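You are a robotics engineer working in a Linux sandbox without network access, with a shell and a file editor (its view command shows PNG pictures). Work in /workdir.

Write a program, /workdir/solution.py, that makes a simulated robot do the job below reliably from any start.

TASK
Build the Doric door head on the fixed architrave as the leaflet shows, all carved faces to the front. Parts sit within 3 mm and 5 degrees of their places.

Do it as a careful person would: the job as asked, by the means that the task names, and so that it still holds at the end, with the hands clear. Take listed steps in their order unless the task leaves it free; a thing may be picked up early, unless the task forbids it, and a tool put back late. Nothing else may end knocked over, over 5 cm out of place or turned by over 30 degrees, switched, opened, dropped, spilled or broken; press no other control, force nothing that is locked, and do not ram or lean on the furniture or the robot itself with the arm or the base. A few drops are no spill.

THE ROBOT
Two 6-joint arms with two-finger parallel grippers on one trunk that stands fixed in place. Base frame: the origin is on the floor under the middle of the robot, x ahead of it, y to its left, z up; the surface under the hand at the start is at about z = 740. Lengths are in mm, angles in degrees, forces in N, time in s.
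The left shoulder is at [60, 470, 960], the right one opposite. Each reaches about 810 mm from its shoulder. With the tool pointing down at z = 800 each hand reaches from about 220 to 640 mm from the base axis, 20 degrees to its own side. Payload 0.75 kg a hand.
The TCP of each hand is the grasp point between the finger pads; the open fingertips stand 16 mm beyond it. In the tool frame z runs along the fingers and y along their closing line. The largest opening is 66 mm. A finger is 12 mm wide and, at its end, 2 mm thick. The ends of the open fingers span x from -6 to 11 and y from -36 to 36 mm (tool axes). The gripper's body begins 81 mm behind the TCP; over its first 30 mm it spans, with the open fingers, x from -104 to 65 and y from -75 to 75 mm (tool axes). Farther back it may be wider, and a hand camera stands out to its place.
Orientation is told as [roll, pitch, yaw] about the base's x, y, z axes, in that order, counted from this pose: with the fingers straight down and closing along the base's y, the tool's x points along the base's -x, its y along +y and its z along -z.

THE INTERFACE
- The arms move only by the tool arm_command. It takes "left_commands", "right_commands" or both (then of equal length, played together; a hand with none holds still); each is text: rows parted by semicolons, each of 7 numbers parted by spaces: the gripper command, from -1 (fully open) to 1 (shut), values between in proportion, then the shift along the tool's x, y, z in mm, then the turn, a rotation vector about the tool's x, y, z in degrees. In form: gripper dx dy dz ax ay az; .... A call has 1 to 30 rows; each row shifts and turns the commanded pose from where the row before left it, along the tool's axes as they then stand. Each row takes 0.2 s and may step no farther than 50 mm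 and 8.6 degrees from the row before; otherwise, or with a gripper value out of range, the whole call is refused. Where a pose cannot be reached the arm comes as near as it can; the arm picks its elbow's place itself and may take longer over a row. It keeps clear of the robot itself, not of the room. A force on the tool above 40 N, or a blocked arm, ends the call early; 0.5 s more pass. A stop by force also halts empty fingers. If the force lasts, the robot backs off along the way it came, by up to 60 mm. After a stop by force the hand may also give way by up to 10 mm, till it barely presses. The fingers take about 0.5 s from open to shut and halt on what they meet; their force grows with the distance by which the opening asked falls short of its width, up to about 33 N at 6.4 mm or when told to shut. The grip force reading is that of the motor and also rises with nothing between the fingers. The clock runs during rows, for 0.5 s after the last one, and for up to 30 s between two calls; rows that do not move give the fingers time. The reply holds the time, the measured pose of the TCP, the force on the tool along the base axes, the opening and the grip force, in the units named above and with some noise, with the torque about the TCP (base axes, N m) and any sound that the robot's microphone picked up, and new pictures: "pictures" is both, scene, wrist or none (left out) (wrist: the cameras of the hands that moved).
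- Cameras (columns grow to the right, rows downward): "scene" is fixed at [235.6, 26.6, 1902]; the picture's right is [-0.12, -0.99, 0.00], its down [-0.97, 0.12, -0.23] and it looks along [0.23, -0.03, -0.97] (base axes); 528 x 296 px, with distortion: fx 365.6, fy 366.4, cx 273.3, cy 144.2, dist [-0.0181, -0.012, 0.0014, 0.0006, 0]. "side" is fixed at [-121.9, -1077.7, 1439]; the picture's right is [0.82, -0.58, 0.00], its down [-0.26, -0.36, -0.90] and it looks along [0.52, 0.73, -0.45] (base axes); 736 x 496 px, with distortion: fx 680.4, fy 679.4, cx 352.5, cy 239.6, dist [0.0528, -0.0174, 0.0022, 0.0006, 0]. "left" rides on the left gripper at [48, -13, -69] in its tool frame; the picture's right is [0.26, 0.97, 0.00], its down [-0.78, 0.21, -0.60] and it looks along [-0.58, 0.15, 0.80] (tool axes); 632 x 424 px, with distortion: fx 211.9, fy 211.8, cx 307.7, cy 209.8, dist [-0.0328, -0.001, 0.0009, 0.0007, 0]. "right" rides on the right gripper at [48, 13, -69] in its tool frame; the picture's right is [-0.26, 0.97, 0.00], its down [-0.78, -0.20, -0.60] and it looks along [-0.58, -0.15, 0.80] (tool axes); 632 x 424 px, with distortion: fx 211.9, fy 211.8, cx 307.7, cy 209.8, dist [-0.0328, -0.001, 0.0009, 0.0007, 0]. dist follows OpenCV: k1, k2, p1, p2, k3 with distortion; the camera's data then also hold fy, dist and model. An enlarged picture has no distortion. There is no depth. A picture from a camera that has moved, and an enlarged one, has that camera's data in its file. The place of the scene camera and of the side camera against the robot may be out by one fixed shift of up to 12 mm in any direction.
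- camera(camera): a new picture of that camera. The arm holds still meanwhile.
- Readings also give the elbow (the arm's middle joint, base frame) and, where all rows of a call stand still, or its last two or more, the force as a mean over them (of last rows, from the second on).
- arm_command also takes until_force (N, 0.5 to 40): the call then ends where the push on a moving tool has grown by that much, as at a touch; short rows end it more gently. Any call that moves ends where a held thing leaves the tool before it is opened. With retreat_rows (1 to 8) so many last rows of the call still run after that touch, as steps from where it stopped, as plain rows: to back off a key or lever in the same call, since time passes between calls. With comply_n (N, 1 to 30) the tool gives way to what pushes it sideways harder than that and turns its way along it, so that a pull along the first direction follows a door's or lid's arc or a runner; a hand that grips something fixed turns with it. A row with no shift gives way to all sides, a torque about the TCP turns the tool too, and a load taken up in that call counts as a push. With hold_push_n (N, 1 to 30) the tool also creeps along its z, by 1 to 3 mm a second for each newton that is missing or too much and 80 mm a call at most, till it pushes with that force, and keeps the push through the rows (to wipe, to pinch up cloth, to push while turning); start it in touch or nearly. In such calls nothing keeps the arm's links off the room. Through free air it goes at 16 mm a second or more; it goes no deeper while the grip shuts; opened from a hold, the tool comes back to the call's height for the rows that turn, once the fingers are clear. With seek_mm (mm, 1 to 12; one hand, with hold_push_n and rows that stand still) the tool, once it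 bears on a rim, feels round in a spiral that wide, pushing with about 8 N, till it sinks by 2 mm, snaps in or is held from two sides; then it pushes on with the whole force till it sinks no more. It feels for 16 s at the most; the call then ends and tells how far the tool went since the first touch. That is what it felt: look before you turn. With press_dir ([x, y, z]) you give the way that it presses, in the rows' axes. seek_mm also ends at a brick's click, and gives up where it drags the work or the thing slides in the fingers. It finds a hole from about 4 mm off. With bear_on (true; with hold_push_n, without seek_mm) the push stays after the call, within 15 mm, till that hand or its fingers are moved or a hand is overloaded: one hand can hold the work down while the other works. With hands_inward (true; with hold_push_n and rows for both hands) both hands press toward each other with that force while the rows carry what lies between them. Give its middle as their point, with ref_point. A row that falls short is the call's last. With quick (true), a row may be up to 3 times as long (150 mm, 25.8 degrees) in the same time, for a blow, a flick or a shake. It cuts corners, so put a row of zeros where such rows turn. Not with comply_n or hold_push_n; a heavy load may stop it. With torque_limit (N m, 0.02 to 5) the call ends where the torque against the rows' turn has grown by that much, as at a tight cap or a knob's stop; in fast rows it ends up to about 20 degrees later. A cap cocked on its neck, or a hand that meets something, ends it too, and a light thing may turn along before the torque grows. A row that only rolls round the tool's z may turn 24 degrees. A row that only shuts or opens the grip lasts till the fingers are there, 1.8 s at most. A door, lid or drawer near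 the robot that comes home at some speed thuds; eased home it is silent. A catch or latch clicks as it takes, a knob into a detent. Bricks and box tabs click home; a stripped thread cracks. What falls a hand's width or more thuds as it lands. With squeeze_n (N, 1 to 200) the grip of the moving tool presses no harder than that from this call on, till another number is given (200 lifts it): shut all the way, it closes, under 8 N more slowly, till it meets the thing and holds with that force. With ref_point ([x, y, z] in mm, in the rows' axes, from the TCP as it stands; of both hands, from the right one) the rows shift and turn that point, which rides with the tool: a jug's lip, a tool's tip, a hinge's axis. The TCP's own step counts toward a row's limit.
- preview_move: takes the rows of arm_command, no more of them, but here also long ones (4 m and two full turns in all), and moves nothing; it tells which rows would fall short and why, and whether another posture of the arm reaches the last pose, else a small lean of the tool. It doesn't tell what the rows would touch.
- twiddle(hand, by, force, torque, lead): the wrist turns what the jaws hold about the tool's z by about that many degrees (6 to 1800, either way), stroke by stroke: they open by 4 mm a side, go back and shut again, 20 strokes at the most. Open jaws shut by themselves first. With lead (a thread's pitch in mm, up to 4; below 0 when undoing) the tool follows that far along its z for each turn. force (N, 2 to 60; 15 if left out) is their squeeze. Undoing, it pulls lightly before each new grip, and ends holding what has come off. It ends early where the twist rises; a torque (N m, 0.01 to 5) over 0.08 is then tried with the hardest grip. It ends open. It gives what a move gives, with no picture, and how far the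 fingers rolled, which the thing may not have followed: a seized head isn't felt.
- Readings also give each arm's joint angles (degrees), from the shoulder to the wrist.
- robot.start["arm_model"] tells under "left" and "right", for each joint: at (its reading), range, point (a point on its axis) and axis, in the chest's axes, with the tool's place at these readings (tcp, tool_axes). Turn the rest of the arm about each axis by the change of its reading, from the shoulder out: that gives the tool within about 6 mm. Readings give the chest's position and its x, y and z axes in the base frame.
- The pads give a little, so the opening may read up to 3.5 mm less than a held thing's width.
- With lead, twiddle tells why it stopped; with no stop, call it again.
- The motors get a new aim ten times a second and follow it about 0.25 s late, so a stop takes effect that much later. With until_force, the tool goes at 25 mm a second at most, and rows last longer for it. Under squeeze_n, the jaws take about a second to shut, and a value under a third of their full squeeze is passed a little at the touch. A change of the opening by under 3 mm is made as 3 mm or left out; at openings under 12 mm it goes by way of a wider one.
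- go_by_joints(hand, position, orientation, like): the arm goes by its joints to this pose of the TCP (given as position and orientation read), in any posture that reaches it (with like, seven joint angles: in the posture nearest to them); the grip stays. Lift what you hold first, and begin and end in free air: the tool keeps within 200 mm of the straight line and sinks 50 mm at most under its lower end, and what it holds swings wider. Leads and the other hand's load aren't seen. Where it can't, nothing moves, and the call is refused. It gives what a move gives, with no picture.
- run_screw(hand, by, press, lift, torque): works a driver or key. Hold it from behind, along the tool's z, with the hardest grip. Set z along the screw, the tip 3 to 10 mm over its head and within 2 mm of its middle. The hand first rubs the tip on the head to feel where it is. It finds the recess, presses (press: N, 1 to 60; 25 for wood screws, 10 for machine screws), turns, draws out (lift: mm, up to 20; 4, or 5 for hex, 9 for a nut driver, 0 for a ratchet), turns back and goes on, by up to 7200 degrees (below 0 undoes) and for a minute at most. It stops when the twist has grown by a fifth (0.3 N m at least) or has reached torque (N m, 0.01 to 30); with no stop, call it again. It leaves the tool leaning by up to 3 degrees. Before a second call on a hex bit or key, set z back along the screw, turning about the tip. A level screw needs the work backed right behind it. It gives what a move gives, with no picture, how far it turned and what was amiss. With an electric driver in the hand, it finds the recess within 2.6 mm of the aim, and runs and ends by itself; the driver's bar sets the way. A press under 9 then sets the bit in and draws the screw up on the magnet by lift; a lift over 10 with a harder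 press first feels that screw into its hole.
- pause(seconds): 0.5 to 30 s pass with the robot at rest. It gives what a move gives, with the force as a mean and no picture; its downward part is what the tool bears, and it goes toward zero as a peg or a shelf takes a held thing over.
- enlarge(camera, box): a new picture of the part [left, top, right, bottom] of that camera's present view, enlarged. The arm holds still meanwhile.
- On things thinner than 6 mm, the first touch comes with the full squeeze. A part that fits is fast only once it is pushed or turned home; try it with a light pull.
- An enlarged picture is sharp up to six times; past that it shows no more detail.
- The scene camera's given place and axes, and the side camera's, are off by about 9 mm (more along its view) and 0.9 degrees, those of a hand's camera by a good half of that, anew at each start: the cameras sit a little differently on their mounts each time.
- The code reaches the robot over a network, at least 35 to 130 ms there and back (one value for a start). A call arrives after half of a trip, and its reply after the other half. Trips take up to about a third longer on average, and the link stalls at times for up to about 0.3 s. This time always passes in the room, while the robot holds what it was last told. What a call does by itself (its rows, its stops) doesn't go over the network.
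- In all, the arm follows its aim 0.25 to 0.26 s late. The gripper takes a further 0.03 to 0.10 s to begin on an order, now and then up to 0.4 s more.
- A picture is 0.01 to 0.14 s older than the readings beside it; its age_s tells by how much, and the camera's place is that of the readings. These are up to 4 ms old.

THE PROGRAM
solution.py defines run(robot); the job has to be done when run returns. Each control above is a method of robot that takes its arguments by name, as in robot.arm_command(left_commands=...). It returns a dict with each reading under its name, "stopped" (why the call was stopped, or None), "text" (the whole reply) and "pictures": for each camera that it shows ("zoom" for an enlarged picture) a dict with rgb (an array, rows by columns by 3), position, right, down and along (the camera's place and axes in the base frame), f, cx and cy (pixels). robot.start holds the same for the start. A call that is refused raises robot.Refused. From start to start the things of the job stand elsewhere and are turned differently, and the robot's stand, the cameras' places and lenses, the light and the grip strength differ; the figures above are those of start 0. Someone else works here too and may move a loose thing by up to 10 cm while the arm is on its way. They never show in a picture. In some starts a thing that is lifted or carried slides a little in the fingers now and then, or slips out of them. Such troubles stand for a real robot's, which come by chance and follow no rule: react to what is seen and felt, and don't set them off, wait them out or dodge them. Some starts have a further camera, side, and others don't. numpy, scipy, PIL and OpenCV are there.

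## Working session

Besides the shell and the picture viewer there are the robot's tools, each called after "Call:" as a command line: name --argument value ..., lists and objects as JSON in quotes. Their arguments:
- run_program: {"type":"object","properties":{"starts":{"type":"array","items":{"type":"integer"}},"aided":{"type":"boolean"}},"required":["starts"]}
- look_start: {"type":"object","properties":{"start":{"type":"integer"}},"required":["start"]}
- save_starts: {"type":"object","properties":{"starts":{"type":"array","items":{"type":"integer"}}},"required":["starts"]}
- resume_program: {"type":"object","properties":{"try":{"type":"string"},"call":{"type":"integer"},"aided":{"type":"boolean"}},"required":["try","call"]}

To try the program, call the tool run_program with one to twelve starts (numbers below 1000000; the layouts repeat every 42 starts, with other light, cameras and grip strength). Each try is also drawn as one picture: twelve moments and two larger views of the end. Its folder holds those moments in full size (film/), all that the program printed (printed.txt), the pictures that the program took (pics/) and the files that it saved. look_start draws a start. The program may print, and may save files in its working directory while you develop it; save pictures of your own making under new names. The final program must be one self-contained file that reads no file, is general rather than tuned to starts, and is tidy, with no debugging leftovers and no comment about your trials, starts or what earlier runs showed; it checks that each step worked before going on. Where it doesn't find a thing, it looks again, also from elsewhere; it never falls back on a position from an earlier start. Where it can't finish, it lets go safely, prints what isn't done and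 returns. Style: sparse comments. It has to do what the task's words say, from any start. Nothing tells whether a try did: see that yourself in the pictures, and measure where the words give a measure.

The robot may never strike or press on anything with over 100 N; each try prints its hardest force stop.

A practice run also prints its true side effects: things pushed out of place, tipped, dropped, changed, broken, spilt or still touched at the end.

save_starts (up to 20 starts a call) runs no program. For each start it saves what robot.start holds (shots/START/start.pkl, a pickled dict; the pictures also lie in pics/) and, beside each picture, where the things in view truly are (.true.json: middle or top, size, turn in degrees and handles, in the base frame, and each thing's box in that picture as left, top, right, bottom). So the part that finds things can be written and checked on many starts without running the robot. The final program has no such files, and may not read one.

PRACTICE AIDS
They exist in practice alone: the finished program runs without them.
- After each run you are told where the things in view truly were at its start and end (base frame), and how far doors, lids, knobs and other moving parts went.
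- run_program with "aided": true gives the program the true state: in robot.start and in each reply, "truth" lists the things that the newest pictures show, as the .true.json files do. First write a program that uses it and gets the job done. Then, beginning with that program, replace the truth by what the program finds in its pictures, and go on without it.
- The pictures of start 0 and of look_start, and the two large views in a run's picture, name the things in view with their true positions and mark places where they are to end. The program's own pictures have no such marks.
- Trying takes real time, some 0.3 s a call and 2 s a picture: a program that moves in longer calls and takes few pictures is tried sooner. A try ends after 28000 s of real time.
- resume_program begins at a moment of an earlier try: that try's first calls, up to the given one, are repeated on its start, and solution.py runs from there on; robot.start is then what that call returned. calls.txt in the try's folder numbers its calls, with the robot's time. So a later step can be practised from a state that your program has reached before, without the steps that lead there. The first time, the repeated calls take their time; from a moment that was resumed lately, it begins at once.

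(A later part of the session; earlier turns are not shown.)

Call:
run_program --starts '[154,155,156,157,158,159,160,161,162,163,164,165]'

```text
start 154: the program ran to its end; ended at 1120 s after 729 calls; force stops 0; side effects: none; picture: runs/089_start154/film.png
truly, at the start (base frame, mm): grooved triglyph middle [349.0, -211.0, 779.0], turned -69.0 degrees; grooved triglyph middle [428.0, -358.0, 779.0], turned -85.0 degrees; grooved triglyph middle [451.0, -287.0, 779.0], turned -91.0 degrees; grooved triglyph middle [537.0, -439.0, 779.0], turned -86.0 degrees; rosette panel middle [616.0, -305.0, 773.0], turned -58.0 degrees; rosette panel middle [618.0, -477.0, 773.0], turned -91.0 degrees; rosette panel middle [705.0, -404.0, 773.0], turned -92.0 degrees; slotted dentil band middle [693.0, 248.0, 762.0], turned -4.0 degrees; dovetailed dentil middle [507.0, 124.0, 751.0], turned -95.0 degrees; dovetailed dentil middle [510.0, 23.0, 751.0], turned -72.0 degrees; dovetailed dentil middle [398.0, -14.0, 751.0], turned -104.0 degrees; dovetailed dentil middle [457.0, 73.0, 751.0], turned -53.0 degrees; dovetailed dentil middle [476.0, -35.0, 751.0], turned -103.0 degrees; dovetailed dentil middle [502.0, -128.0, 751.0], turned -100.0 degrees; dovetailed dentil middle [439.0, -128.0, 751.0], turned -105.0 degrees; dovetailed dentil middle [527.0, -275.0, 751.0], turned -107.0 degrees
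truly, at the end (base frame, mm): grooved triglyph middle [570.0, 151.0, 837.0], turned -90.0 degrees; grooved triglyph middle [570.0, 37.0, 837.0], turned -90.0 degrees; grooved triglyph middle [570.0, -191.0, 837.0], turned -90.0 degrees; grooved triglyph middle [570.0, -77.0, 837.0], turned -90.0 degrees; rosette panel middle [571.0, 94.0, 831.0], turned -90.0 degrees; rosette panel middle [571.0, -20.0, 831.0], turned -90.0 degrees; rosette panel middle [570.0, -134.0, 831.0], turned -90.0 degrees; slotted dentil band middle [569.0, -21.0, 886.0], turned -90.0 degrees; dovetailed dentil middle [544.0, 4.0, 888.0], turned -90.0 degrees; dovetailed dentil middle [543.0, -146.0, 888.0], turned -90.0 degrees; dovetailed dentil middle [544.0, 104.0, 888.0], turned -90.0 degrees; dovetailed dentil middle [544.0, 154.0, 888.0], turned -90.0 degrees; dovetailed dentil middle [544.0, 54.0, 888.0], turned -90.0 degrees; dovetailed dentil middle [543.0, -96.0, 888.0], turned -90.0 degrees; dovetailed dentil middle [543.0, -196.0, 888.0], turned -90.0 degrees; dovetailed dentil middle [543.0, -46.0, 888.0], turned -90.0 degrees
The door head is built.

start 155: the program ran to its end; ended at 1217 s after 737 calls; force stops 0; side effects: none; picture: runs/089_start155/film.png
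truly, at the start (base frame, mm): grooved triglyph middle [430.0, -303.0, 779.0], turned -53.0 degrees; grooved triglyph middle [440.0, -422.0, 779.0], turned -64.0 degrees; grooved triglyph middle [590.0, -287.0, 779.0], turned -96.0 degrees; grooved triglyph middle [524.0, -399.0, 779.0], turned -84.0 degrees; rosette panel middle [669.0, -272.0, 773.0], turned -61.0 degrees; rosette panel middle [614.0, -414.0, 773.0], turned -73.0 degrees; rosette panel middle [708.0, -399.0, 773.0], turned -58.0 degrees; slotted dentil band middle [691.0, 226.0, 762.0], turned -2.0 degrees; dovetailed dentil middle [417.0, 197.0, 751.0], turned -124.0 degrees; dovetailed dentil middle [352.0, 42.0, 751.0], turned -92.0 degrees; dovetailed dentil middle [402.0, 0.0, 751.0], turned -80.0 degrees; dovetailed dentil middle [497.0, 75.0, 751.0], turned -113.0 degrees; dovetailed dentil middle [462.0, -16.0, 751.0], turned -75.0 degrees; dovetailed dentil middle [427.0, -93.0, 751.0], turned -62.0 degrees; dovetailed dentil middle [365.0, -88.0, 751.0], turned -89.0 degrees; dovetailed dentil middle [350.0, -137.0, 751.0], turned -125.0 degrees
truly, at the end (base frame, mm): grooved triglyph middle [570.0, 37.0, 837.0], turned -90.0 degrees; grooved triglyph middle [570.0, 151.0, 837.0], turned -90.0 degrees; grooved triglyph middle [570.0, -77.0, 837.0], turned -90.0 degrees; grooved triglyph middle [570.0, -191.0, 837.0], turned -90.0 degrees; rosette panel middle [570.0, -134.0, 831.0], turned -90.0 degrees; rosette panel middle [570.0, -20.0, 831.0], turned -90.0 degrees; rosette panel middle [570.0, 95.0, 831.0], turned -90.0 degrees; slotted dentil band middle [569.0, -19.0, 886.0], turned -90.0 degrees; dovetailed dentil middle [543.0, 156.0, 888.0], turned -90.0 degrees;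 dovetailed dentil middle [543.0, -94.0, 888.0], turned -90.0 degrees; dovetailed dentil middle [543.0, 106.0, 888.0], turned -90.0 degrees; dovetailed dentil middle [543.0, 56.0, 888.0], turned -90.0 degrees; dovetailed dentil middle [543.0, -44.0, 888.0], turned -90.0 degrees; dovetailed dentil middle [543.0, -144.0, 888.0], turned -90.0 degrees; dovetailed dentil middle [543.0, 6.0, 888.0], turned -90.0 degrees; dovetailed dentil middle [543.0, -194.0, 888.0], turned -90.0 degrees
The door head is built.

start 156: the program ran to its end; ended at 1270 s after 772 calls; force stops 0; side effects: none; picture: runs/089_start156/film.png
truly, at the start (base frame, mm): grooved triglyph middle [483.0, -299.0, 779.0], turned -85.0 degrees; grooved triglyph middle [439.0, -381.0, 779.0], turned -61.0 degrees; grooved triglyph middle [545.0, -320.0, 779.0], turned -93.0 degrees; grooved triglyph middle [550.0, -468.0, 779.0], turned -85.0 degrees; rosette panel middle [618.0, -329.0, 773.0], turned -59.0 degrees; rosette panel middle [637.0, -465.0, 773.0], turned -73.0 degrees; rosette panel middle [714.0, -403.0, 773.0], turned -85.0 degrees; slotted dentil band middle [696.0, 228.0, 762.0], turned -7.0 degrees; dovetailed dentil middle [437.0, 196.0, 751.0], turned -97.0 degrees; dovetailed dentil middle [503.0, 76.0, 751.0], turned -95.0 degrees; dovetailed dentil middle [449.0, 114.0, 751.0], turned -108.0 degrees; dovetailed dentil middle [513.0, -97.0, 751.0], turned -93.0 degrees; dovetailed dentil middle [499.0, -18.0, 751.0], turned -106.0 degrees; dovetailed dentil middle [433.0, -86.0, 751.0], turned -73.0 degrees; dovetailed dentil middle [431.0, -173.0, 751.0], turned -124.0 degrees; dovetailed dentil middle [489.0, -238.0, 751.0], turned -71.0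 degrees
truly, at the end (base frame, mm): grooved triglyph middle [570.0, 151.0, 837.0], turned -90.0 degrees; grooved triglyph middle [570.0, 37.0, 837.0], turned -90.0 degrees; grooved triglyph middle [570.0, -77.0, 837.0], turned -90.0 degrees; grooved triglyph middle [570.0, -191.0, 837.0], turned -90.0 degrees; rosette panel middle [571.0, -135.0, 831.0], turned -90.0 degrees; rosette panel middle [571.0, -20.0, 831.0], turned -90.0 degrees; rosette panel middle [571.0, 94.0, 831.0], turned -90.0 degrees; slotted dentil band middle [569.0, -20.0, 886.0], turned -90.0 degrees; dovetailed dentil middle [543.0, 155.0, 888.0], turned -90.0 degrees; dovetailed dentil middle [543.0, 5.0, 888.0], turned -90.0 degrees; dovetailed dentil middle [543.0, 105.0, 888.0], turned -90.0 degrees; dovetailed dentil middle [543.0, -45.0, 888.0], turned -90.0 degrees; dovetailed dentil middle [543.0, 55.0, 888.0], turned -90.0 degrees; dovetailed dentil middle [543.0, -145.0, 888.0], turned -90.0 degrees; dovetailed dentil middle [543.0, -195.0, 888.0], turned -90.0 degrees; dovetailed dentil middle [543.0, -95.0, 888.0], turned -90.0 degrees
The door head is built.

start 157: the program ran to its end; ended at 1211 s after 768 calls; force stops 0; side effects: none; picture: runs/089_start157/film.png
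truly, at the start (base frame, mm): grooved triglyph middle [361.0, -187.0, 779.0], turned -116.0 degrees; grooved triglyph middle [447.0, -414.0, 779.0], turned -90.0 degrees; grooved triglyph middle [514.0, -327.0, 779.0], turned -113.0 degrees; grooved triglyph middle [437.0, -304.0, 779.0], turned -90.0 degrees; rosette panel middle [646.0, -232.0, 773.0], turned -83.0 degrees; rosette panel middle [618.0, -393.0, 773.0], turned -103.0 degrees; rosette panel middle [681.0, -432.0, 773.0], turned -101.0 degrees; slotted dentil band middle [735.0, 260.0, 762.0], turned -7.0 degrees; dovetailed dentil middle [314.0, 77.0, 751.0], turned -102.0 degrees; dovetailed dentil middle [364.0, 69.0, 751.0], turned -71.0 degrees; dovetailed dentil middle [460.0, 132.0, 751.0], turned -109.0 degrees; dovetailed dentil middle [508.0, -22.0, 751.0], turned -64.0 degrees; dovetailed dentil middle [448.0, -43.0, 751.0], turned -113.0 degrees; dovetailed dentil middle [389.0, -8.0, 751.0], turned -50.0 degrees; dovetailed dentil middle [474.0, -177.0, 751.0], turned -72.0 degrees; dovetailed dentil middle [449.0, -232.0, 751.0], turned -99.0 degrees
truly, at the end (base frame, mm): grooved triglyph middle [570.0, -191.0, 837.0], turned -90.0 degrees; grooved triglyph middle [570.0, 37.0, 837.0], turned -90.0 degrees; grooved triglyph middle [570.0, -77.0, 837.0], turned -90.0 degrees; grooved triglyph middle [570.0, 151.0, 837.0], turned -90.0 degrees; rosette panel middle [571.0, 94.0, 831.0], turned -90.0 degrees; rosette panel middle [571.0, -134.0, 831.0], turned -90.0 degrees; rosette panel middle [571.0, -20.0, 831.0], turned -90.0 degrees; slotted dentil band middle [569.0, -20.0, 886.0], turned -90.0 degrees; dovetailed dentil middle [544.0, 55.0, 888.0], turned -90.0 degrees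; dovetailed dentil middle [544.0, 155.0, 888.0], turned -90.0 degrees; dovetailed dentil middle [544.0, 105.0, 888.0], turned -90.0 degrees; dovetailed dentil middle [543.0, -45.0, 888.0], turned -90.0 degrees; dovetailed dentil middle [544.0, 5.0, 888.0], turned -90.0 degrees; dovetailed dentil middle [543.0, -195.0, 888.0], turned -90.0 degrees; dovetailed dentil middle [543.0, -95.0, 888.0], turned -90.0 degrees; dovetailed dentil middle [543.0, -145.0, 888.0], turned -90.0 degrees
Setback: the triglyph is not where it was
The door head is built.

start 158: the program ran to its end; ended at 1178 s after 777 calls; force stops 0; side effects: none; picture: runs/089_start158/film.png
truly, at the start (base frame, mm): grooved triglyph middle [457.0, -305.0, 779.0], turned -69.0 degrees; grooved triglyph middle [361.0, -322.0, 779.0], turned -113.0 degrees; grooved triglyph middle [533.0, -287.0, 779.0], turned -91.0 degrees; grooved triglyph middle [461.0, -405.0, 779.0], turned -66.0 degrees; rosette panel middle [643.0, -334.0, 773.0], turned -86.0 degrees; rosette panel middle [638.0, -432.0, 773.0], turned -107.0 degrees; rosette panel middle [710.0, -370.0, 773.0], turned -84.0 degrees; slotted dentil band middle [676.0, 256.0, 762.0], turned 4.0 degrees; dovetailed dentil middle [349.0, 89.0, 751.0], turned -117.0 degrees; dovetailed dentil middle [429.0, 169.0, 751.0], turned -61.0 degrees; dovetailed dentil middle [388.0, 21.0, 751.0], turned -83.0 degrees; dovetailed dentil middle [434.0, 78.0, 751.0], turned -110.0 degrees; dovetailed dentil middle [412.0, -44.0, 751.0], turned -66.0 degrees; dovetailed dentil middle [489.0, -87.0, 751.0], turned -76.0 degrees; dovetailed dentil middle [347.0, -48.0, 751.0], turned -81.0 degrees; dovetailed dentil middle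 [440.0, -222.0, 751.0], turned -67.0 degrees
truly, at the end (base frame, mm): grooved triglyph middle [570.0, 151.0, 837.0], turned -90.0 degrees; grooved triglyph middle [570.0, -77.0, 837.0], turned -90.0 degrees; grooved triglyph middle [570.0, -191.0, 837.0], turned -90.0 degrees; grooved triglyph middle [570.0, 37.0, 837.0], turned -90.0 degrees; rosette panel middle [571.0, -134.0, 831.0], turned -90.0 degrees; rosette panel middle [570.0, -20.0, 831.0], turned -90.0 degrees; rosette panel middle [570.0, 95.0, 831.0], turned -90.0 degrees; slotted dentil band middle [569.0, -19.0, 886.0], turned -90.0 degrees; dovetailed dentil middle [543.0, 156.0, 888.0], turned -90.0 degrees; dovetailed dentil middle [543.0, 56.0, 888.0], turned -90.0 degrees; dovetailed dentil middle [543.0, 6.0, 888.0], turned -90.0 degrees; dovetailed dentil middle [543.0, 106.0, 888.0], turned -90.0 degrees; dovetailed dentil middle [544.0, -194.0, 888.0], turned -90.0 degrees; dovetailed dentil middle [543.0, -44.0, 888.0], turned -90.0 degrees; dovetailed dentil middle [543.0, -94.0, 888.0], turned -90.0 degrees; dovetailed dentil middle [543.0, -144.0, 888.0], turned -90.0 degrees
Setback: a move was stopped: stopped in row 1 (right hand): the held thing left the tool; the commanded pose is now the measured one
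The door head is built.

start 159: the program ran to its end; ended at 1233 s after 763 calls; force stops 0; side effects: none; picture: runs/089_start159/film.png
truly, at the start (base frame, mm): grooved triglyph middle [388.0, -248.0, 779.0], turned -103.0 degrees; grooved triglyph middle [441.0, -418.0, 779.0], turned -133.0 degrees; grooved triglyph middle [572.0, -301.0, 779.0], turned -92.0 degrees; grooved triglyph middle [551.0, -396.0, 779.0], turned -62.0 degrees; rosette panel middle [646.0, -213.0, 773.0], turned -127.0 degrees; rosette panel middle [638.0, -321.0, 773.0], turned -85.0 degrees; rosette panel middle [642.0, -414.0, 773.0], turned -80.0 degrees; slotted dentil band middle [644.0, 246.0, 762.0], turned 1.0 degrees; dovetailed dentil middle [376.0, 179.0, 751.0], turned -72.0 degrees; dovetailed dentil middle [361.0, 52.0, 751.0], turned -100.0 degrees; dovetailed dentil middle [389.0, -25.0, 751.0], turned -72.0 degrees; dovetailed dentil middle [506.0, -1.0, 751.0], turned -107.0 degrees; dovetailed dentil middle [427.0, 67.0, 751.0], turned -103.0 degrees; dovetailed dentil middle [450.0, -98.0, 751.0], turned -48.0 degrees; dovetailed dentil middle [390.0, -128.0, 751.0], turned -88.0 degrees; dovetailed dentil middle [504.0, -162.0, 751.0], turned -81.0 degrees
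truly, at the end (base frame, mm): grooved triglyph middle [570.0, -77.0, 837.0], turned -90.0 degrees; grooved triglyph middle [570.0, -191.0, 837.0], turned -90.0 degrees; grooved triglyph middle [570.0, 37.0, 837.0], turned -90.0 degrees; grooved triglyph middle [570.0, 151.0, 837.0], turned -90.0 degrees; rosette panel middle [571.0, -133.0, 831.0], turned -90.0 degrees; rosette panel middle [571.0, 94.0, 831.0], turned -90.0 degrees; rosette panel middle [571.0, -20.0, 831.0], turned -90.0 degrees; slotted dentil band middle [569.0, -19.0, 886.0], turned -90.0 degrees; dovetailed dentil middle [543.0, 156.0, 888.0], turned -90.0 degrees; dovetailed dentil middle [543.0, 56.0, 888.0], turned -90.0 degrees; dovetailed dentil middle [544.0, -144.0, 888.0], turned -90.0 degrees; dovetailed dentil middle [543.0, 6.0, 888.0], turned -90.0 degrees; dovetailed dentil middle [543.0, 106.0, 888.0], turned -90.0 degrees; dovetailed dentil middle [544.0, -194.0, 888.0], turned -90.0 degrees; dovetailed dentil middle [543.0, -94.0, 888.0], turned -90.0 degrees; dovetailed dentil middle [543.0, -44.0, 888.0], turned -90.0 degrees
Setback: a part has slipped out
The door head is built.

start 160: the program ran to its end; ended at 1209 s after 785 calls; force stops 0; side effects: none; picture: runs/089_start160/film.png
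truly, at the start (base frame, mm): grooved triglyph middle [334.0, -245.0, 779.0], turned -62.0 degrees; grooved triglyph middle [330.0, -358.0, 779.0], turned -73.0 degrees; grooved triglyph middle [472.0, -293.0, 779.0], turned -65.0 degrees; grooved triglyph middle [457.0, -423.0, 779.0], turned -61.0 degrees; rosette panel middle [626.0, -313.0, 773.0], turned -95.0 degrees; rosette panel middle [612.0, -443.0, 773.0], turned -91.0 degrees; rosette panel middle [693.0, -397.0, 773.0], turned -103.0 degrees; slotted dentil band middle [570.0, 260.0, 762.0], turned 0.0 degrees; dovetailed dentil middle [483.0, 193.0, 751.0], turned -101.0 degrees; dovetailed dentil middle [510.0, 85.0, 751.0], turned -93.0 degrees; dovetailed dentil middle [498.0, 136.0, 751.0], turned -94.0 degrees; dovetailed dentil middle [495.0, 15.0, 751.0], turned -48.0 degrees; dovetailed dentil middle [436.0, -19.0, 751.0], turned -75.0 degrees; dovetailed dentil middle [505.0, -161.0, 751.0], turned -88.0 degrees; dovetailed dentil middle [428.0, -145.0, 751.0], turned -77.0 degrees; dovetailed dentil middle [551.0, -286.0, 751.0], turned -121.0 degrees
truly, at the end (base frame, mm): grooved triglyph middle [570.0, -191.0, 837.0], turned -90.0 degrees; grooved triglyph middle [570.0, 151.0, 837.0], turned -90.0 degrees; grooved triglyph middle [570.0, 37.0, 837.0], turned -90.0 degrees; grooved triglyph middle [570.0, -77.0, 837.0], turned -90.0 degrees; rosette panel middle [570.0, -135.0, 831.0], turned -90.0 degrees; rosette panel middle [570.0, -20.0, 831.0], turned -90.0 degrees; rosette panel middle [571.0, 94.0, 831.0], turned -90.0 degrees; slotted dentil band middle [569.0, -21.0, 886.0], turned -90.0 degrees; dovetailed dentil middle [544.0, 104.0, 888.0], turned -90.0 degrees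; dovetailed dentil middle [544.0, 54.0, 888.0], turned -90.0 degrees; dovetailed dentil middle [544.0, 154.0, 888.0], turned -90.0 degrees; dovetailed dentil middle [543.0, -96.0, 888.0], turned -90.0 degrees; dovetailed dentil middle [543.0, -196.0, 888.0], turned -90.0 degrees; dovetailed dentil middle [543.0, -46.0, 888.0], turned -90.0 degrees; dovetailed dentil middle [543.0, -146.0, 888.0], turned -90.0 degrees; dovetailed dentil middle [543.0, 4.0, 888.0], turned -90.0 degrees
Setback: the dentil is not where it was
The door head is built.

start 161: the program ran to its end; ended at 1214 s after 783 calls; force stops 0; side effects: none; picture: runs/089_start161/film.png
truly, at the start (base frame, mm): grooved triglyph middle [440.0, -338.0, 779.0], turned -70.0 degrees; grooved triglyph middle [392.0, -427.0, 779.0], turned -109.0 degrees; grooved triglyph middle [551.0, -291.0, 779.0], turned -84.0 degrees; grooved triglyph middle [556.0, -380.0, 779.0], turned -57.0 degrees; rosette panel middle [640.0, -276.0, 773.0], turned -66.0 degrees; rosette panel middle [645.0, -411.0, 773.0], turned -98.0 degrees; rosette panel middle [717.0, -306.0, 773.0], turned -97.0 degrees; slotted dentil band middle [700.0, 249.0, 762.0], turned 1.0 degrees; dovetailed dentil middle [382.0, 132.0, 751.0], turned -81.0 degrees; dovetailed dentil middle [446.0, 164.0, 751.0], turned -96.0 degrees; dovetailed dentil middle [440.0, 69.0, 751.0], turned -85.0 degrees; dovetailed dentil middle [458.0, 6.0, 751.0], turned -96.0 degrees; dovetailed dentil middle [495.0, -54.0, 751.0], turned -104.0 degrees; dovetailed dentil middle [427.0, -80.0, 751.0], turned -94.0 degrees; dovetailed dentil middle [369.0, -47.0, 751.0], turned -73.0 degrees; dovetailed dentil middle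 [462.0, -264.0, 751.0], turned -103.0 degrees
truly, at the end (base frame, mm): grooved triglyph middle [570.0, 151.0, 837.0], turned -90.0 degrees; grooved triglyph middle [570.0, 37.0, 837.0], turned -90.0 degrees; grooved triglyph middle [570.0, -191.0, 837.0], turned -90.0 degrees; grooved triglyph middle [570.0, -77.0, 837.0], turned -90.0 degrees; rosette panel middle [570.0, -134.0, 831.0], turned -90.0 degrees; rosette panel middle [570.0, -20.0, 831.0], turned -90.0 degrees; rosette panel middle [570.0, 94.0, 831.0], turned -90.0 degrees; slotted dentil band middle [569.0, -20.0, 886.0], turned -90.0 degrees; dovetailed dentil middle [543.0, 105.0, 888.0], turned -90.0 degrees; dovetailed dentil middle [543.0, 155.0, 888.0], turned -90.0 degrees; dovetailed dentil middle [543.0, 55.0, 888.0], turned -90.0 degrees; dovetailed dentil middle [543.0, 5.0, 888.0], turned -90.0 degrees; dovetailed dentil middle [543.0, -45.0, 888.0], turned -90.0 degrees; dovetailed dentil middle [543.0, -145.0, 888.0], turned -90.0 degrees; dovetailed dentil middle [543.0, -195.0, 888.0], turned -90.0 degrees; dovetailed dentil middle [543.0, -95.0, 888.0], turned -90.0 degrees
The door head is built.

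start 162: the program ran to its end; ended at 1310 s after 804 calls; force stops 0; side effects: none; picture: runs/089_start162/film.png
truly, at the start (base frame, mm): grooved triglyph middle [356.0, -250.0, 779.0], turned -95.0 degrees; grooved triglyph middle [364.0, -413.0, 779.0], turned -108.0 degrees; grooved triglyph middle [429.0, -312.0, 779.0], turned -70.0 degrees; grooved triglyph middle [533.0, -424.0, 779.0], turned -87.0 degrees; rosette panel middle [620.0, -285.0, 773.0], turned -62.0 degrees; rosette panel middle [647.0, -471.0, 773.0], turned -97.0 degrees; rosette panel middle [713.0, -330.0, 773.0], turned -95.0 degrees; slotted dentil band middle [610.0, 251.0, 762.0], turned 1.0 degrees; dovetailed dentil middle [361.0, 120.0, 751.0], turned -116.0 degrees; dovetailed dentil middle [396.0, 12.0, 751.0], turned -118.0 degrees; dovetailed dentil middle [422.0, 72.0, 751.0], turned -61.0 degrees; dovetailed dentil middle [461.0, 0.0, 751.0], turned -102.0 degrees; dovetailed dentil middle [508.0, -108.0, 751.0], turned -103.0 degrees; dovetailed dentil middle [394.0, -104.0, 751.0], turned -85.0 degrees; dovetailed dentil middle [404.0, -151.0, 751.0], turned -103.0 degrees; dovetailed dentil middle [539.0, -260.0, 751.0], turned -87.0 degrees
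truly, at the end (base frame, mm): grooved triglyph middle [570.0, -77.0, 837.0], turned -90.0 degrees; grooved triglyph middle [570.0, 37.0, 837.0], turned -90.0 degrees; grooved triglyph middle [570.0, 151.0, 837.0], turned -90.0 degrees; grooved triglyph middle [570.0, -191.0, 837.0], turned -90.0 degrees; rosette panel middle [571.0, -135.0, 831.0], turned -90.0 degrees; rosette panel middle [571.0, -20.0, 831.0], turned -90.0 degrees; rosette panel middle [571.0, 94.0, 831.0], turned -90.0 degrees; slotted dentil band middle [570.0, -20.0, 886.0], turned -90.0 degrees; dovetailed dentil middle [544.0, 156.0, 888.0], turned -90.0 degrees; dovetailed dentil middle [544.0, 105.0, 888.0], turned -90.0 degrees; dovetailed dentil middle [544.0, -94.0, 888.0], turned -90.0 degrees; dovetailed dentil middle [544.0, 55.0, 888.0], turned -90.0 degrees; dovetailed dentil middle [544.0, -45.0, 888.0], turned -90.0 degrees; dovetailed dentil middle [544.0, -145.0, 888.0], turned -90.0 degrees; dovetailed dentil middle [544.0, -195.0, 888.0], turned -90.0 degrees; dovetailed dentil middle [544.0, 5.0, 888.0], turned -90.0 degrees
Setback: a move was stopped: stopped in row 5 (left hand): the held thing left the tool; the commanded pose is now the measured one
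The door head is built.

start 163: the program ran to its end; ended at 1355 s after 905 calls; force stops 0; side effects: none; picture: runs/089_start163/film.png
truly, at the start (base frame, mm): grooved triglyph middle [383.0, -263.0, 779.0], turned -80.0 degrees; grooved triglyph middle [463.0, -359.0, 779.0], turned -88.0 degrees; grooved triglyph middle [537.0, -323.0, 779.0], turned -63.0 degrees; grooved triglyph middle [669.0, -376.0, 779.0], turned -63.0 degrees; rosette panel middle [677.0, -250.0, 773.0], turned -83.0 degrees; rosette panel middle [640.0, -471.0, 773.0], turned -107.0 degrees; rosette panel middle [605.0, -361.0, 773.0], turned -89.0 degrees; slotted dentil band middle [661.0, 284.0, 762.0], turned -1.0 degrees; dovetailed dentil middle [318.0, 68.0, 751.0], turned -115.0 degrees; dovetailed dentil middle [491.0, 193.0, 751.0], turned -122.0 degrees; dovetailed dentil middle [427.0, 101.0, 751.0], turned -104.0 degrees; dovetailed dentil middle [505.0, 34.0, 751.0], turned -86.0 degrees; dovetailed dentil middle [437.0, 28.0, 751.0], turned -69.0 degrees; dovetailed dentil middle [490.0, -80.0, 751.0], turned -53.0 degrees; dovetailed dentil middle [467.0, -141.0, 751.0], turned -74.0 degrees; dovetailed dentil middle [494.0, -239.0, 751.0], turned -112.0 degrees
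truly, at the end (base frame, mm): grooved triglyph middle [570.0, 151.0, 837.0], turned -90.0 degrees; grooved triglyph middle [570.0, 37.0, 837.0], turned -90.0 degrees; grooved triglyph middle [570.0, -191.0, 837.0], turned -90.0 degrees; grooved triglyph middle [570.0, -77.0, 837.0], turned -90.0 degrees; rosette panel middle [570.0, 94.0, 831.0], turned -90.0 degrees; rosette panel middle [570.0, -20.0, 831.0], turned -90.0 degrees; rosette panel middle [570.0, -134.0, 831.0], turned -90.0 degrees; slotted dentil band middle [569.0, -20.0, 886.0], turned -90.0 degrees; dovetailed dentil middle [543.0, 105.0, 888.0], turned -90.0 degrees; dovetailed dentil middle [543.0, 155.0, 888.0], turned -90.0 degrees; dovetailed dentil middle [543.0, 55.0, 888.0], turned -90.0 degrees; dovetailed dentil middle [543.0, 5.0, 888.0], turned -90.0 degrees; dovetailed dentil middle [543.0, -45.0, 888.0], turned -90.0 degrees; dovetailed dentil middle [543.0, -145.0, 888.0], turned -90.0 degrees; dovetailed dentil middle [543.0, -95.0, 888.0], turned -90.0 degrees; dovetailed dentil middle [543.0, -195.0, 888.0], turned -90.0 degrees
Setback: a move was stopped: stopped in row 6 (right hand): the held thing left the tool; the commanded pose is now the measured one
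Setback: a move was stopped: stopped in row 5 (left hand): the held thing left the tool; the commanded pose is now the measured one
Setback: the dentil is not where it was
Setback: a move was stopped: stopped in row 5 (left hand): the held thing left the tool; the commanded pose is now the measured one
Setback: a move was stopped: stopped in row 6 (right hand): the held thing left the tool; the commanded pose is now the measured one
The door head is built.

start 164: the program ran to its end; ended at 1141 s after 743 calls; force stops 0; side effects: none; picture: runs/089_start164/film.png
truly, at the start (base frame, mm): grooved triglyph middle [455.0, -409.0, 779.0], turned -108.0 degrees; grooved triglyph middle [450.0, -539.0, 779.0], turned -81.0 degrees; grooved triglyph middle [549.0, -389.0, 779.0], turned -102.0 degrees; grooved triglyph middle [563.0, -563.0, 779.0], turned -105.0 degrees; rosette panel middle [706.0, -311.0, 773.0], turned -117.0 degrees; rosette panel middle [640.0, -523.0, 773.0], turned -63.0 degrees; rosette panel middle [619.0, -382.0, 773.0], turned -73.0 degrees; slotted dentil band middle [692.0, 121.0, 762.0], turned -7.0 degrees; dovetailed dentil middle [403.0, 28.0, 751.0], turned -56.0 degrees; dovetailed dentil middle [368.0, -66.0, 751.0], turned -106.0 degrees; dovetailed dentil middle [389.0, -145.0, 751.0], turned -96.0 degrees; dovetailed dentil middle [505.0, -47.0, 751.0], turned -98.0 degrees; dovetailed dentil middle [429.0, -80.0, 751.0], turned -69.0 degrees; dovetailed dentil middle [496.0, -112.0, 751.0], turned -82.0 degrees; dovetailed dentil middle [439.0, -254.0, 751.0], turned -78.0 degrees; dovetailed dentil middle [345.0, -292.0, 751.0], turned -104.0 degrees
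truly, at the end (base frame, mm): grooved triglyph middle [570.0, -63.0, 837.0], turned -90.0 degrees; grooved triglyph middle [570.0, 51.0, 837.0], turned -90.0 degrees; grooved triglyph middle [570.0, -177.0, 837.0], turned -90.0 degrees; grooved triglyph middle [570.0, -291.0, 837.0], turned -90.0 degrees; rosette panel middle [570.0, -6.0, 831.0], turned -90.0 degrees; rosette panel middle [570.0, -120.0, 831.0], turned -90.0 degrees; rosette panel middle [570.0, -234.0, 831.0], turned -90.0 degrees; slotted dentil band middle [569.0, -120.0, 886.0], turned -90.0 degrees; dovetailed dentil middle [543.0, 55.0, 888.0], turned -90.0 degrees; dovetailed dentil middle [543.0, 5.0, 888.0], turned -90.0 degrees; dovetailed dentil middle [543.0, -145.0, 888.0], turned -90.0 degrees; dovetailed dentil middle [543.0, -95.0, 888.0], turned -90.0 degrees; dovetailed dentil middle [543.0, -195.0, 888.0], turned -90.0 degrees; dovetailed dentil middle [543.0, -45.0, 888.0], turned -90.0 degrees; dovetailed dentil middle [543.0, -295.0, 888.0], turned -90.0 degrees; dovetailed dentil middle [543.0, -245.0, 888.0], turned -90.0 degrees
Setback: the panel is not where it was
The door head is built.

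start 165: the program ran to its end; ended at 1179 s after 764 calls; force stops 0; side effects: none; picture: runs/089_start165/film.png
truly, at the start (base frame, mm): grooved triglyph middle [473.0, -304.0, 779.0], turned -112.0 degrees; grooved triglyph middle [373.0, -420.0, 779.0], turned -114.0 degrees; grooved triglyph middle [552.0, -315.0, 779.0], turned -103.0 degrees; grooved triglyph middle [653.0, -441.0, 779.0], turned -65.0 degrees; rosette panel middle [694.0, -229.0, 773.0], turned -113.0 degrees; rosette panel middle [630.0, -352.0, 773.0], turned -63.0 degrees; rosette panel middle [702.0, -351.0, 773.0], turned -104.0 degrees; slotted dentil band middle [670.0, 272.0, 762.0], turned -5.0 degrees; dovetailed dentil middle [372.0, 180.0, 751.0], turned -58.0 degrees; dovetailed dentil middle [378.0, 114.0, 751.0], turned -105.0 degrees; dovetailed dentil middle [461.0, 124.0, 751.0], turned -81.0 degrees; dovetailed dentil middle [510.0, 121.0, 751.0], turned -114.0 degrees; dovetailed dentil middle [440.0, 61.0, 751.0], turned -104.0 degrees; dovetailed dentil middle [480.0, -34.0, 751.0], turned -84.0 degrees; dovetailed dentil middle [422.0, -51.0, 751.0], turned -104.0 degrees; dovetailed dentil middle [461.0, -131.0, 751.0], turned -111.0 degrees
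truly, at the end (base frame, mm): grooved triglyph middle [570.0, -191.0, 837.0], turned -90.0 degrees; grooved triglyph middle [570.0, 37.0, 837.0], turned -90.0 degrees; grooved triglyph middle [570.0, 151.0, 837.0], turned -90.0 degrees; grooved triglyph middle [570.0, -77.0, 837.0], turned -90.0 degrees; rosette panel middle [570.0, -134.0, 831.0], turned -90.0 degrees; rosette panel middle [570.0, -20.0, 831.0], turned -90.0 degrees; rosette panel middle [570.0, 94.0, 831.0], turned -90.0 degrees; slotted dentil band middle [569.0, -20.0, 886.0], turned -90.0 degrees; dovetailed dentil middle [543.0, 155.0, 888.0], turned -90.0 degrees; dovetailed dentil middle [543.0, 105.0, 888.0], turned -90.0 degrees; dovetailed dentil middle [543.0, 55.0, 888.0], turned -90.0 degrees; dovetailed dentil middle [543.0, -45.0, 888.0], turned -89.0 degrees; dovetailed dentil middle [543.0, 5.0, 888.0], turned -90.0 degrees; dovetailed dentil middle [544.0, -95.0, 888.0], turned -90.0 degrees; dovetailed dentil middle [544.0, -195.0, 888.0], turned -90.0 degrees; dovetailed dentil middle [544.0, -145.0, 888.0], turned -90.0 degrees
The door head is built.
```

```bash
cd /workdir; python dev/ends.py '089_*' 2>&1 | tail -5; python dev/top.py '089_*' 2>&1 | tail -30; cat /tmp/m.py; cat dev/ends.py; cat dev/top.py
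```

```text
089_start154 | l 0.41 cor -0.6 -0.7 +0.0 (0.9, 0.2°) cro +0.5 -0.8 -0.3 (1.0, 0.4°) | r 0.53 cor +0.7 -0.2 +0.2 (0.8, 0.1°) cro -1.0 -0.0 +0.0 (1.0, 0.5°)
089_start155 | l 0.57 cor -0.0 +0.4 +0.1 (0.5, 0.0°) cro +0.3 +1.3 +0.5 (1.4, 0.2°) | r 0.54 cor +0.2 +0.1 +0.0 (0.3, 0.0°) cro +0.9 +0.3 -0.2 (0.9, 0.4°)
089_start156 | l 0.43 cor +0.9 -0.0 -0.1 (0.9, 0.3°) cro +1.1 -1.0 -0.6 (1.6, 0.4°) | r 0.51 cor +1.6 -0.6 +0.1 (1.7, 0.1°) cro -1.4 +0.3 +0.1 (1.4, 0.4°)
089_start157 | l 0.44 cor +0.3 +0.2 -0.1 (0.4, 0.1°) cro +1.5 +0.3 +0.1 (1.6, 0.2°) | r 0.52 cor +0.5 -0.2 +0.0 (0.5, 0.1°) cro +0.7 -0.5 -0.5 (1.0, 0.2°)
089_start158 | l 0.54 cor +0.1 +0.3 -0.4 (0.5, 0.0°) cro +0.6 +1.2 +1.0 (1.6, 0.3°) | r 0.51 cor +0.5 +0.2 -0.0 (0.6, 0.1°) cro +0.9 -0.1 -0.7 (1.1, 0.3°)
089_start159 | l 0.53 cor -0.1 +0.7 +0.3 (0.8, 0.1°) cro +0.6 +0.7 +0.3 (1.0, 0.1°) | r 0.45 cor +0.1 +0.4 -0.2 (0.5, 0.0°) cro +0.9 -0.8 +0.9 (1.5, 0.1°)
089_start160 | l 0.55 cor +0.6 -0.2 -0.4 (0.7, 0.1°) cro +1.5 -0.3 -0.2 (1.6, 0.4°) | r 0.55 cor +0.4 -0.3 -0.1 (0.5, 0.0°) cro +0.4 -1.6 +0.7 (1.8, 0.2°)
089_start161 | l 0.50 cor +0.8 +0.9 -0.8 (1.4, 0.1°) cro -1.4 +0.6 -1.0 (1.8, 0.1°) | r 0.51 cor +1.8 -0.2 -0.1 (1.8, 0.1°) cro -0.7 +1.4 -0.0 (1.5, 0.3°)
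089_start162 | l 0.58 cor -0.2 +0.1 +0.2 (0.3, 0.2°) cro -0.6 +0.2 -0.5 (0.8, 0.3°) | r 0.47 cor +0.8 +0.1 -0.7 (1.1, 0.1°) cro +0.6 +0.5 -1.1 (1.4, 0.4°)
089_start163 | l 0.55 cor -0.0 -0.3 +0.6 (0.7, 0.1°) cro +0.1 +0.4 +0.2 (0.4, 0.1°) | r 0.54 cor -0.3 -0.0 -0.1 (0.4, 0.1°) cro -0.2 -0.2 +0.2 (0.3, 0.1°)
089_start164 | l 0.59 cor +0.1 +0.0 -0.1 (0.1, 0.1°) cro +0.2 +0.9 -0.2 (0.9, 0.1°) | r 0.50 cor -0.2 -0.1 -0.4 (0.5, 0.1°) cro +1.2 -1.3 +1.7 (2.4, 0.2°)
089_start165 | l 0.59 cor -0.1 +0.4 +0.3 (0.5, 0.1°) cro +0.1 +0.2 +0.2 (0.3, 0.1°) | r 0.50 cor +0.5 +0.4 +0.3 (0.7, 0.1°) cro +1.1 -0.7 +1.4 (1.9, 0.5°)
import glob,sys
from PIL import Image,ImageDraw
runs=sys.argv[1:]
W=Image.new('RGB',(1264,424*len(runs)))
for i,r in enumerate(runs):
    ps=sorted(glob.glob('/workdir/runs/'+r+'/pics/*.png'),key=lambda p:int(p.split('/')[-1].split('_')[0]))
    print([p.split('/')[-1] for p in ps[-9:]])
    for j,side in enumerate(('left','right')):
        k=max(k for k,p in enumerate(ps) if p.endswith(side+'.png'))
        if k+1<len(ps) and ps[k+1].endswith('zoom.png'): k+=1
        W.paste(Image.open(ps[k]).convert('RGB').resize((632,424)),(632*j,424*i));ImageDraw.Draw(W).text((632*j+4,424*i+4),r+' '+ps[k].split('/')[-1],fill='yellow')
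W.save('/workdir/v/last.png')
import sys,glob
from PIL import Image,ImageDraw
runs=sorted(sum([glob.glob('/workdir/runs/'+p) for p in sys.argv[1:]],[]))
W=Image.new('RGB',(1280,250*((len(runs)+1)//2)))
for i,r in enumerate(runs):
    im=Image.open(r+'/film.png');w,h=im.size
    t=im.crop((0,h-460,w,h)).resize((640,230));W.paste(t,(640*(i%2),250*(i//2)+18));ImageDraw.Draw(W).text((640*(i%2)+4,250*(i//2)+3),r.split('/')[-1])
W.save('/workdir/v/ends.png')
"measures corona and crown in a run's last hand pictures, against the parts below them"
import sys,glob,json,re;sys.path.insert(0,'/workdir/v')
from solution_065 import *
from PIL import Image
def load(p):
    d=json.load(open(p[:-4]+'.json'));d['rgb']=np.array(Image.open(p).convert('RGB'));return Picture(d)
for r in sorted(sum([glob.glob('/workdir/runs/'+p) for p in sys.argv[1:]],[])):
    ps=sorted(glob.glob(r+'/pics/*.png'),key=lambda p:int(p.split('/')[-1].split('_')[0]));out=r.split('/')[-1]
    for side,s in (('left',-1),('right',1)):
        i=max(k for k,p in enumerate(ps) if p.endswith(side+'.png'))
        pics=[load(ps[i])]+([load(ps[i+1])] if i+1<len(ps) and ps[i+1].endswith('zoom.png') else [])
        best=None
        for y0 in (-20,-120,80):
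            F=pose(rz(-90),(570,y0,740));band=F@at(0,BAND_Y,FRIEZE_Z+FRIEZE_H);co=band@at(0,CORONA_Y,BAND_H);cr=co@at(0,CROWN_Y,CORONA_H)
            B=[Body('architrave',F),Body('band',band),Body('corona',co),Body('crown',cr)]+[Body('triglyph',F@at(x,0,FRIEZE_Z)) for x in TENONS]
            B+=[Body('panel',F@at(x,0,FRIEZE_Z)) for x in (-114,0,114)]+[Body('dentil',band@at(x,-21.4,SLOT_Z)@DROOP) for x in SLOTS]
            C=pics[0].given;doubt=spread(20,5)
            tool=C@inv(camera_pose(dict(position=[48,13*s,-69],right=[-.26*s,.97,0],down=[-.78,-.2*s,-.6],along=[-.58,-.15*s,.8])));fg=fingers(tool,66)
            for st in rough_poses(pics[0],C,B,fg,50,vec(-6,-3,0,3,6),vec(-15,0,15),keep=6):
                f=Fit(pics[:1],st,(C,doubt),B,{},fg,(5,4,3,2.2,1.5,1),150)
                if best is None or f.support>best[0].support: best=f,B,fg
        f,B,fg=best
        pri={b:(b.T,spread((0.3,0.3,0.15),0.2)) for b in B[1:]};pri.update({b:(b.T,spread(2,0.5)) for b in B[2:4]})
        f=Fit(pics,f.C,(f.C,spread(4,2)),B,pri,fg,(3,2,1.4,1,0.8),400)
        out+=' | %s %.2f'%(side[0],f.score)
        for b in B[2:4]:
            e=offset(f.T[b],b.T,apply(b.T,vec(190*s,0,0)));out+=' %s %+.1f %+.1f %+.1f (%.1f, %.1f°)'%(b.kind[:3],*e[:3],norm(e[:3]),norm(e[3:]))
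    print(out,flush=True)
```

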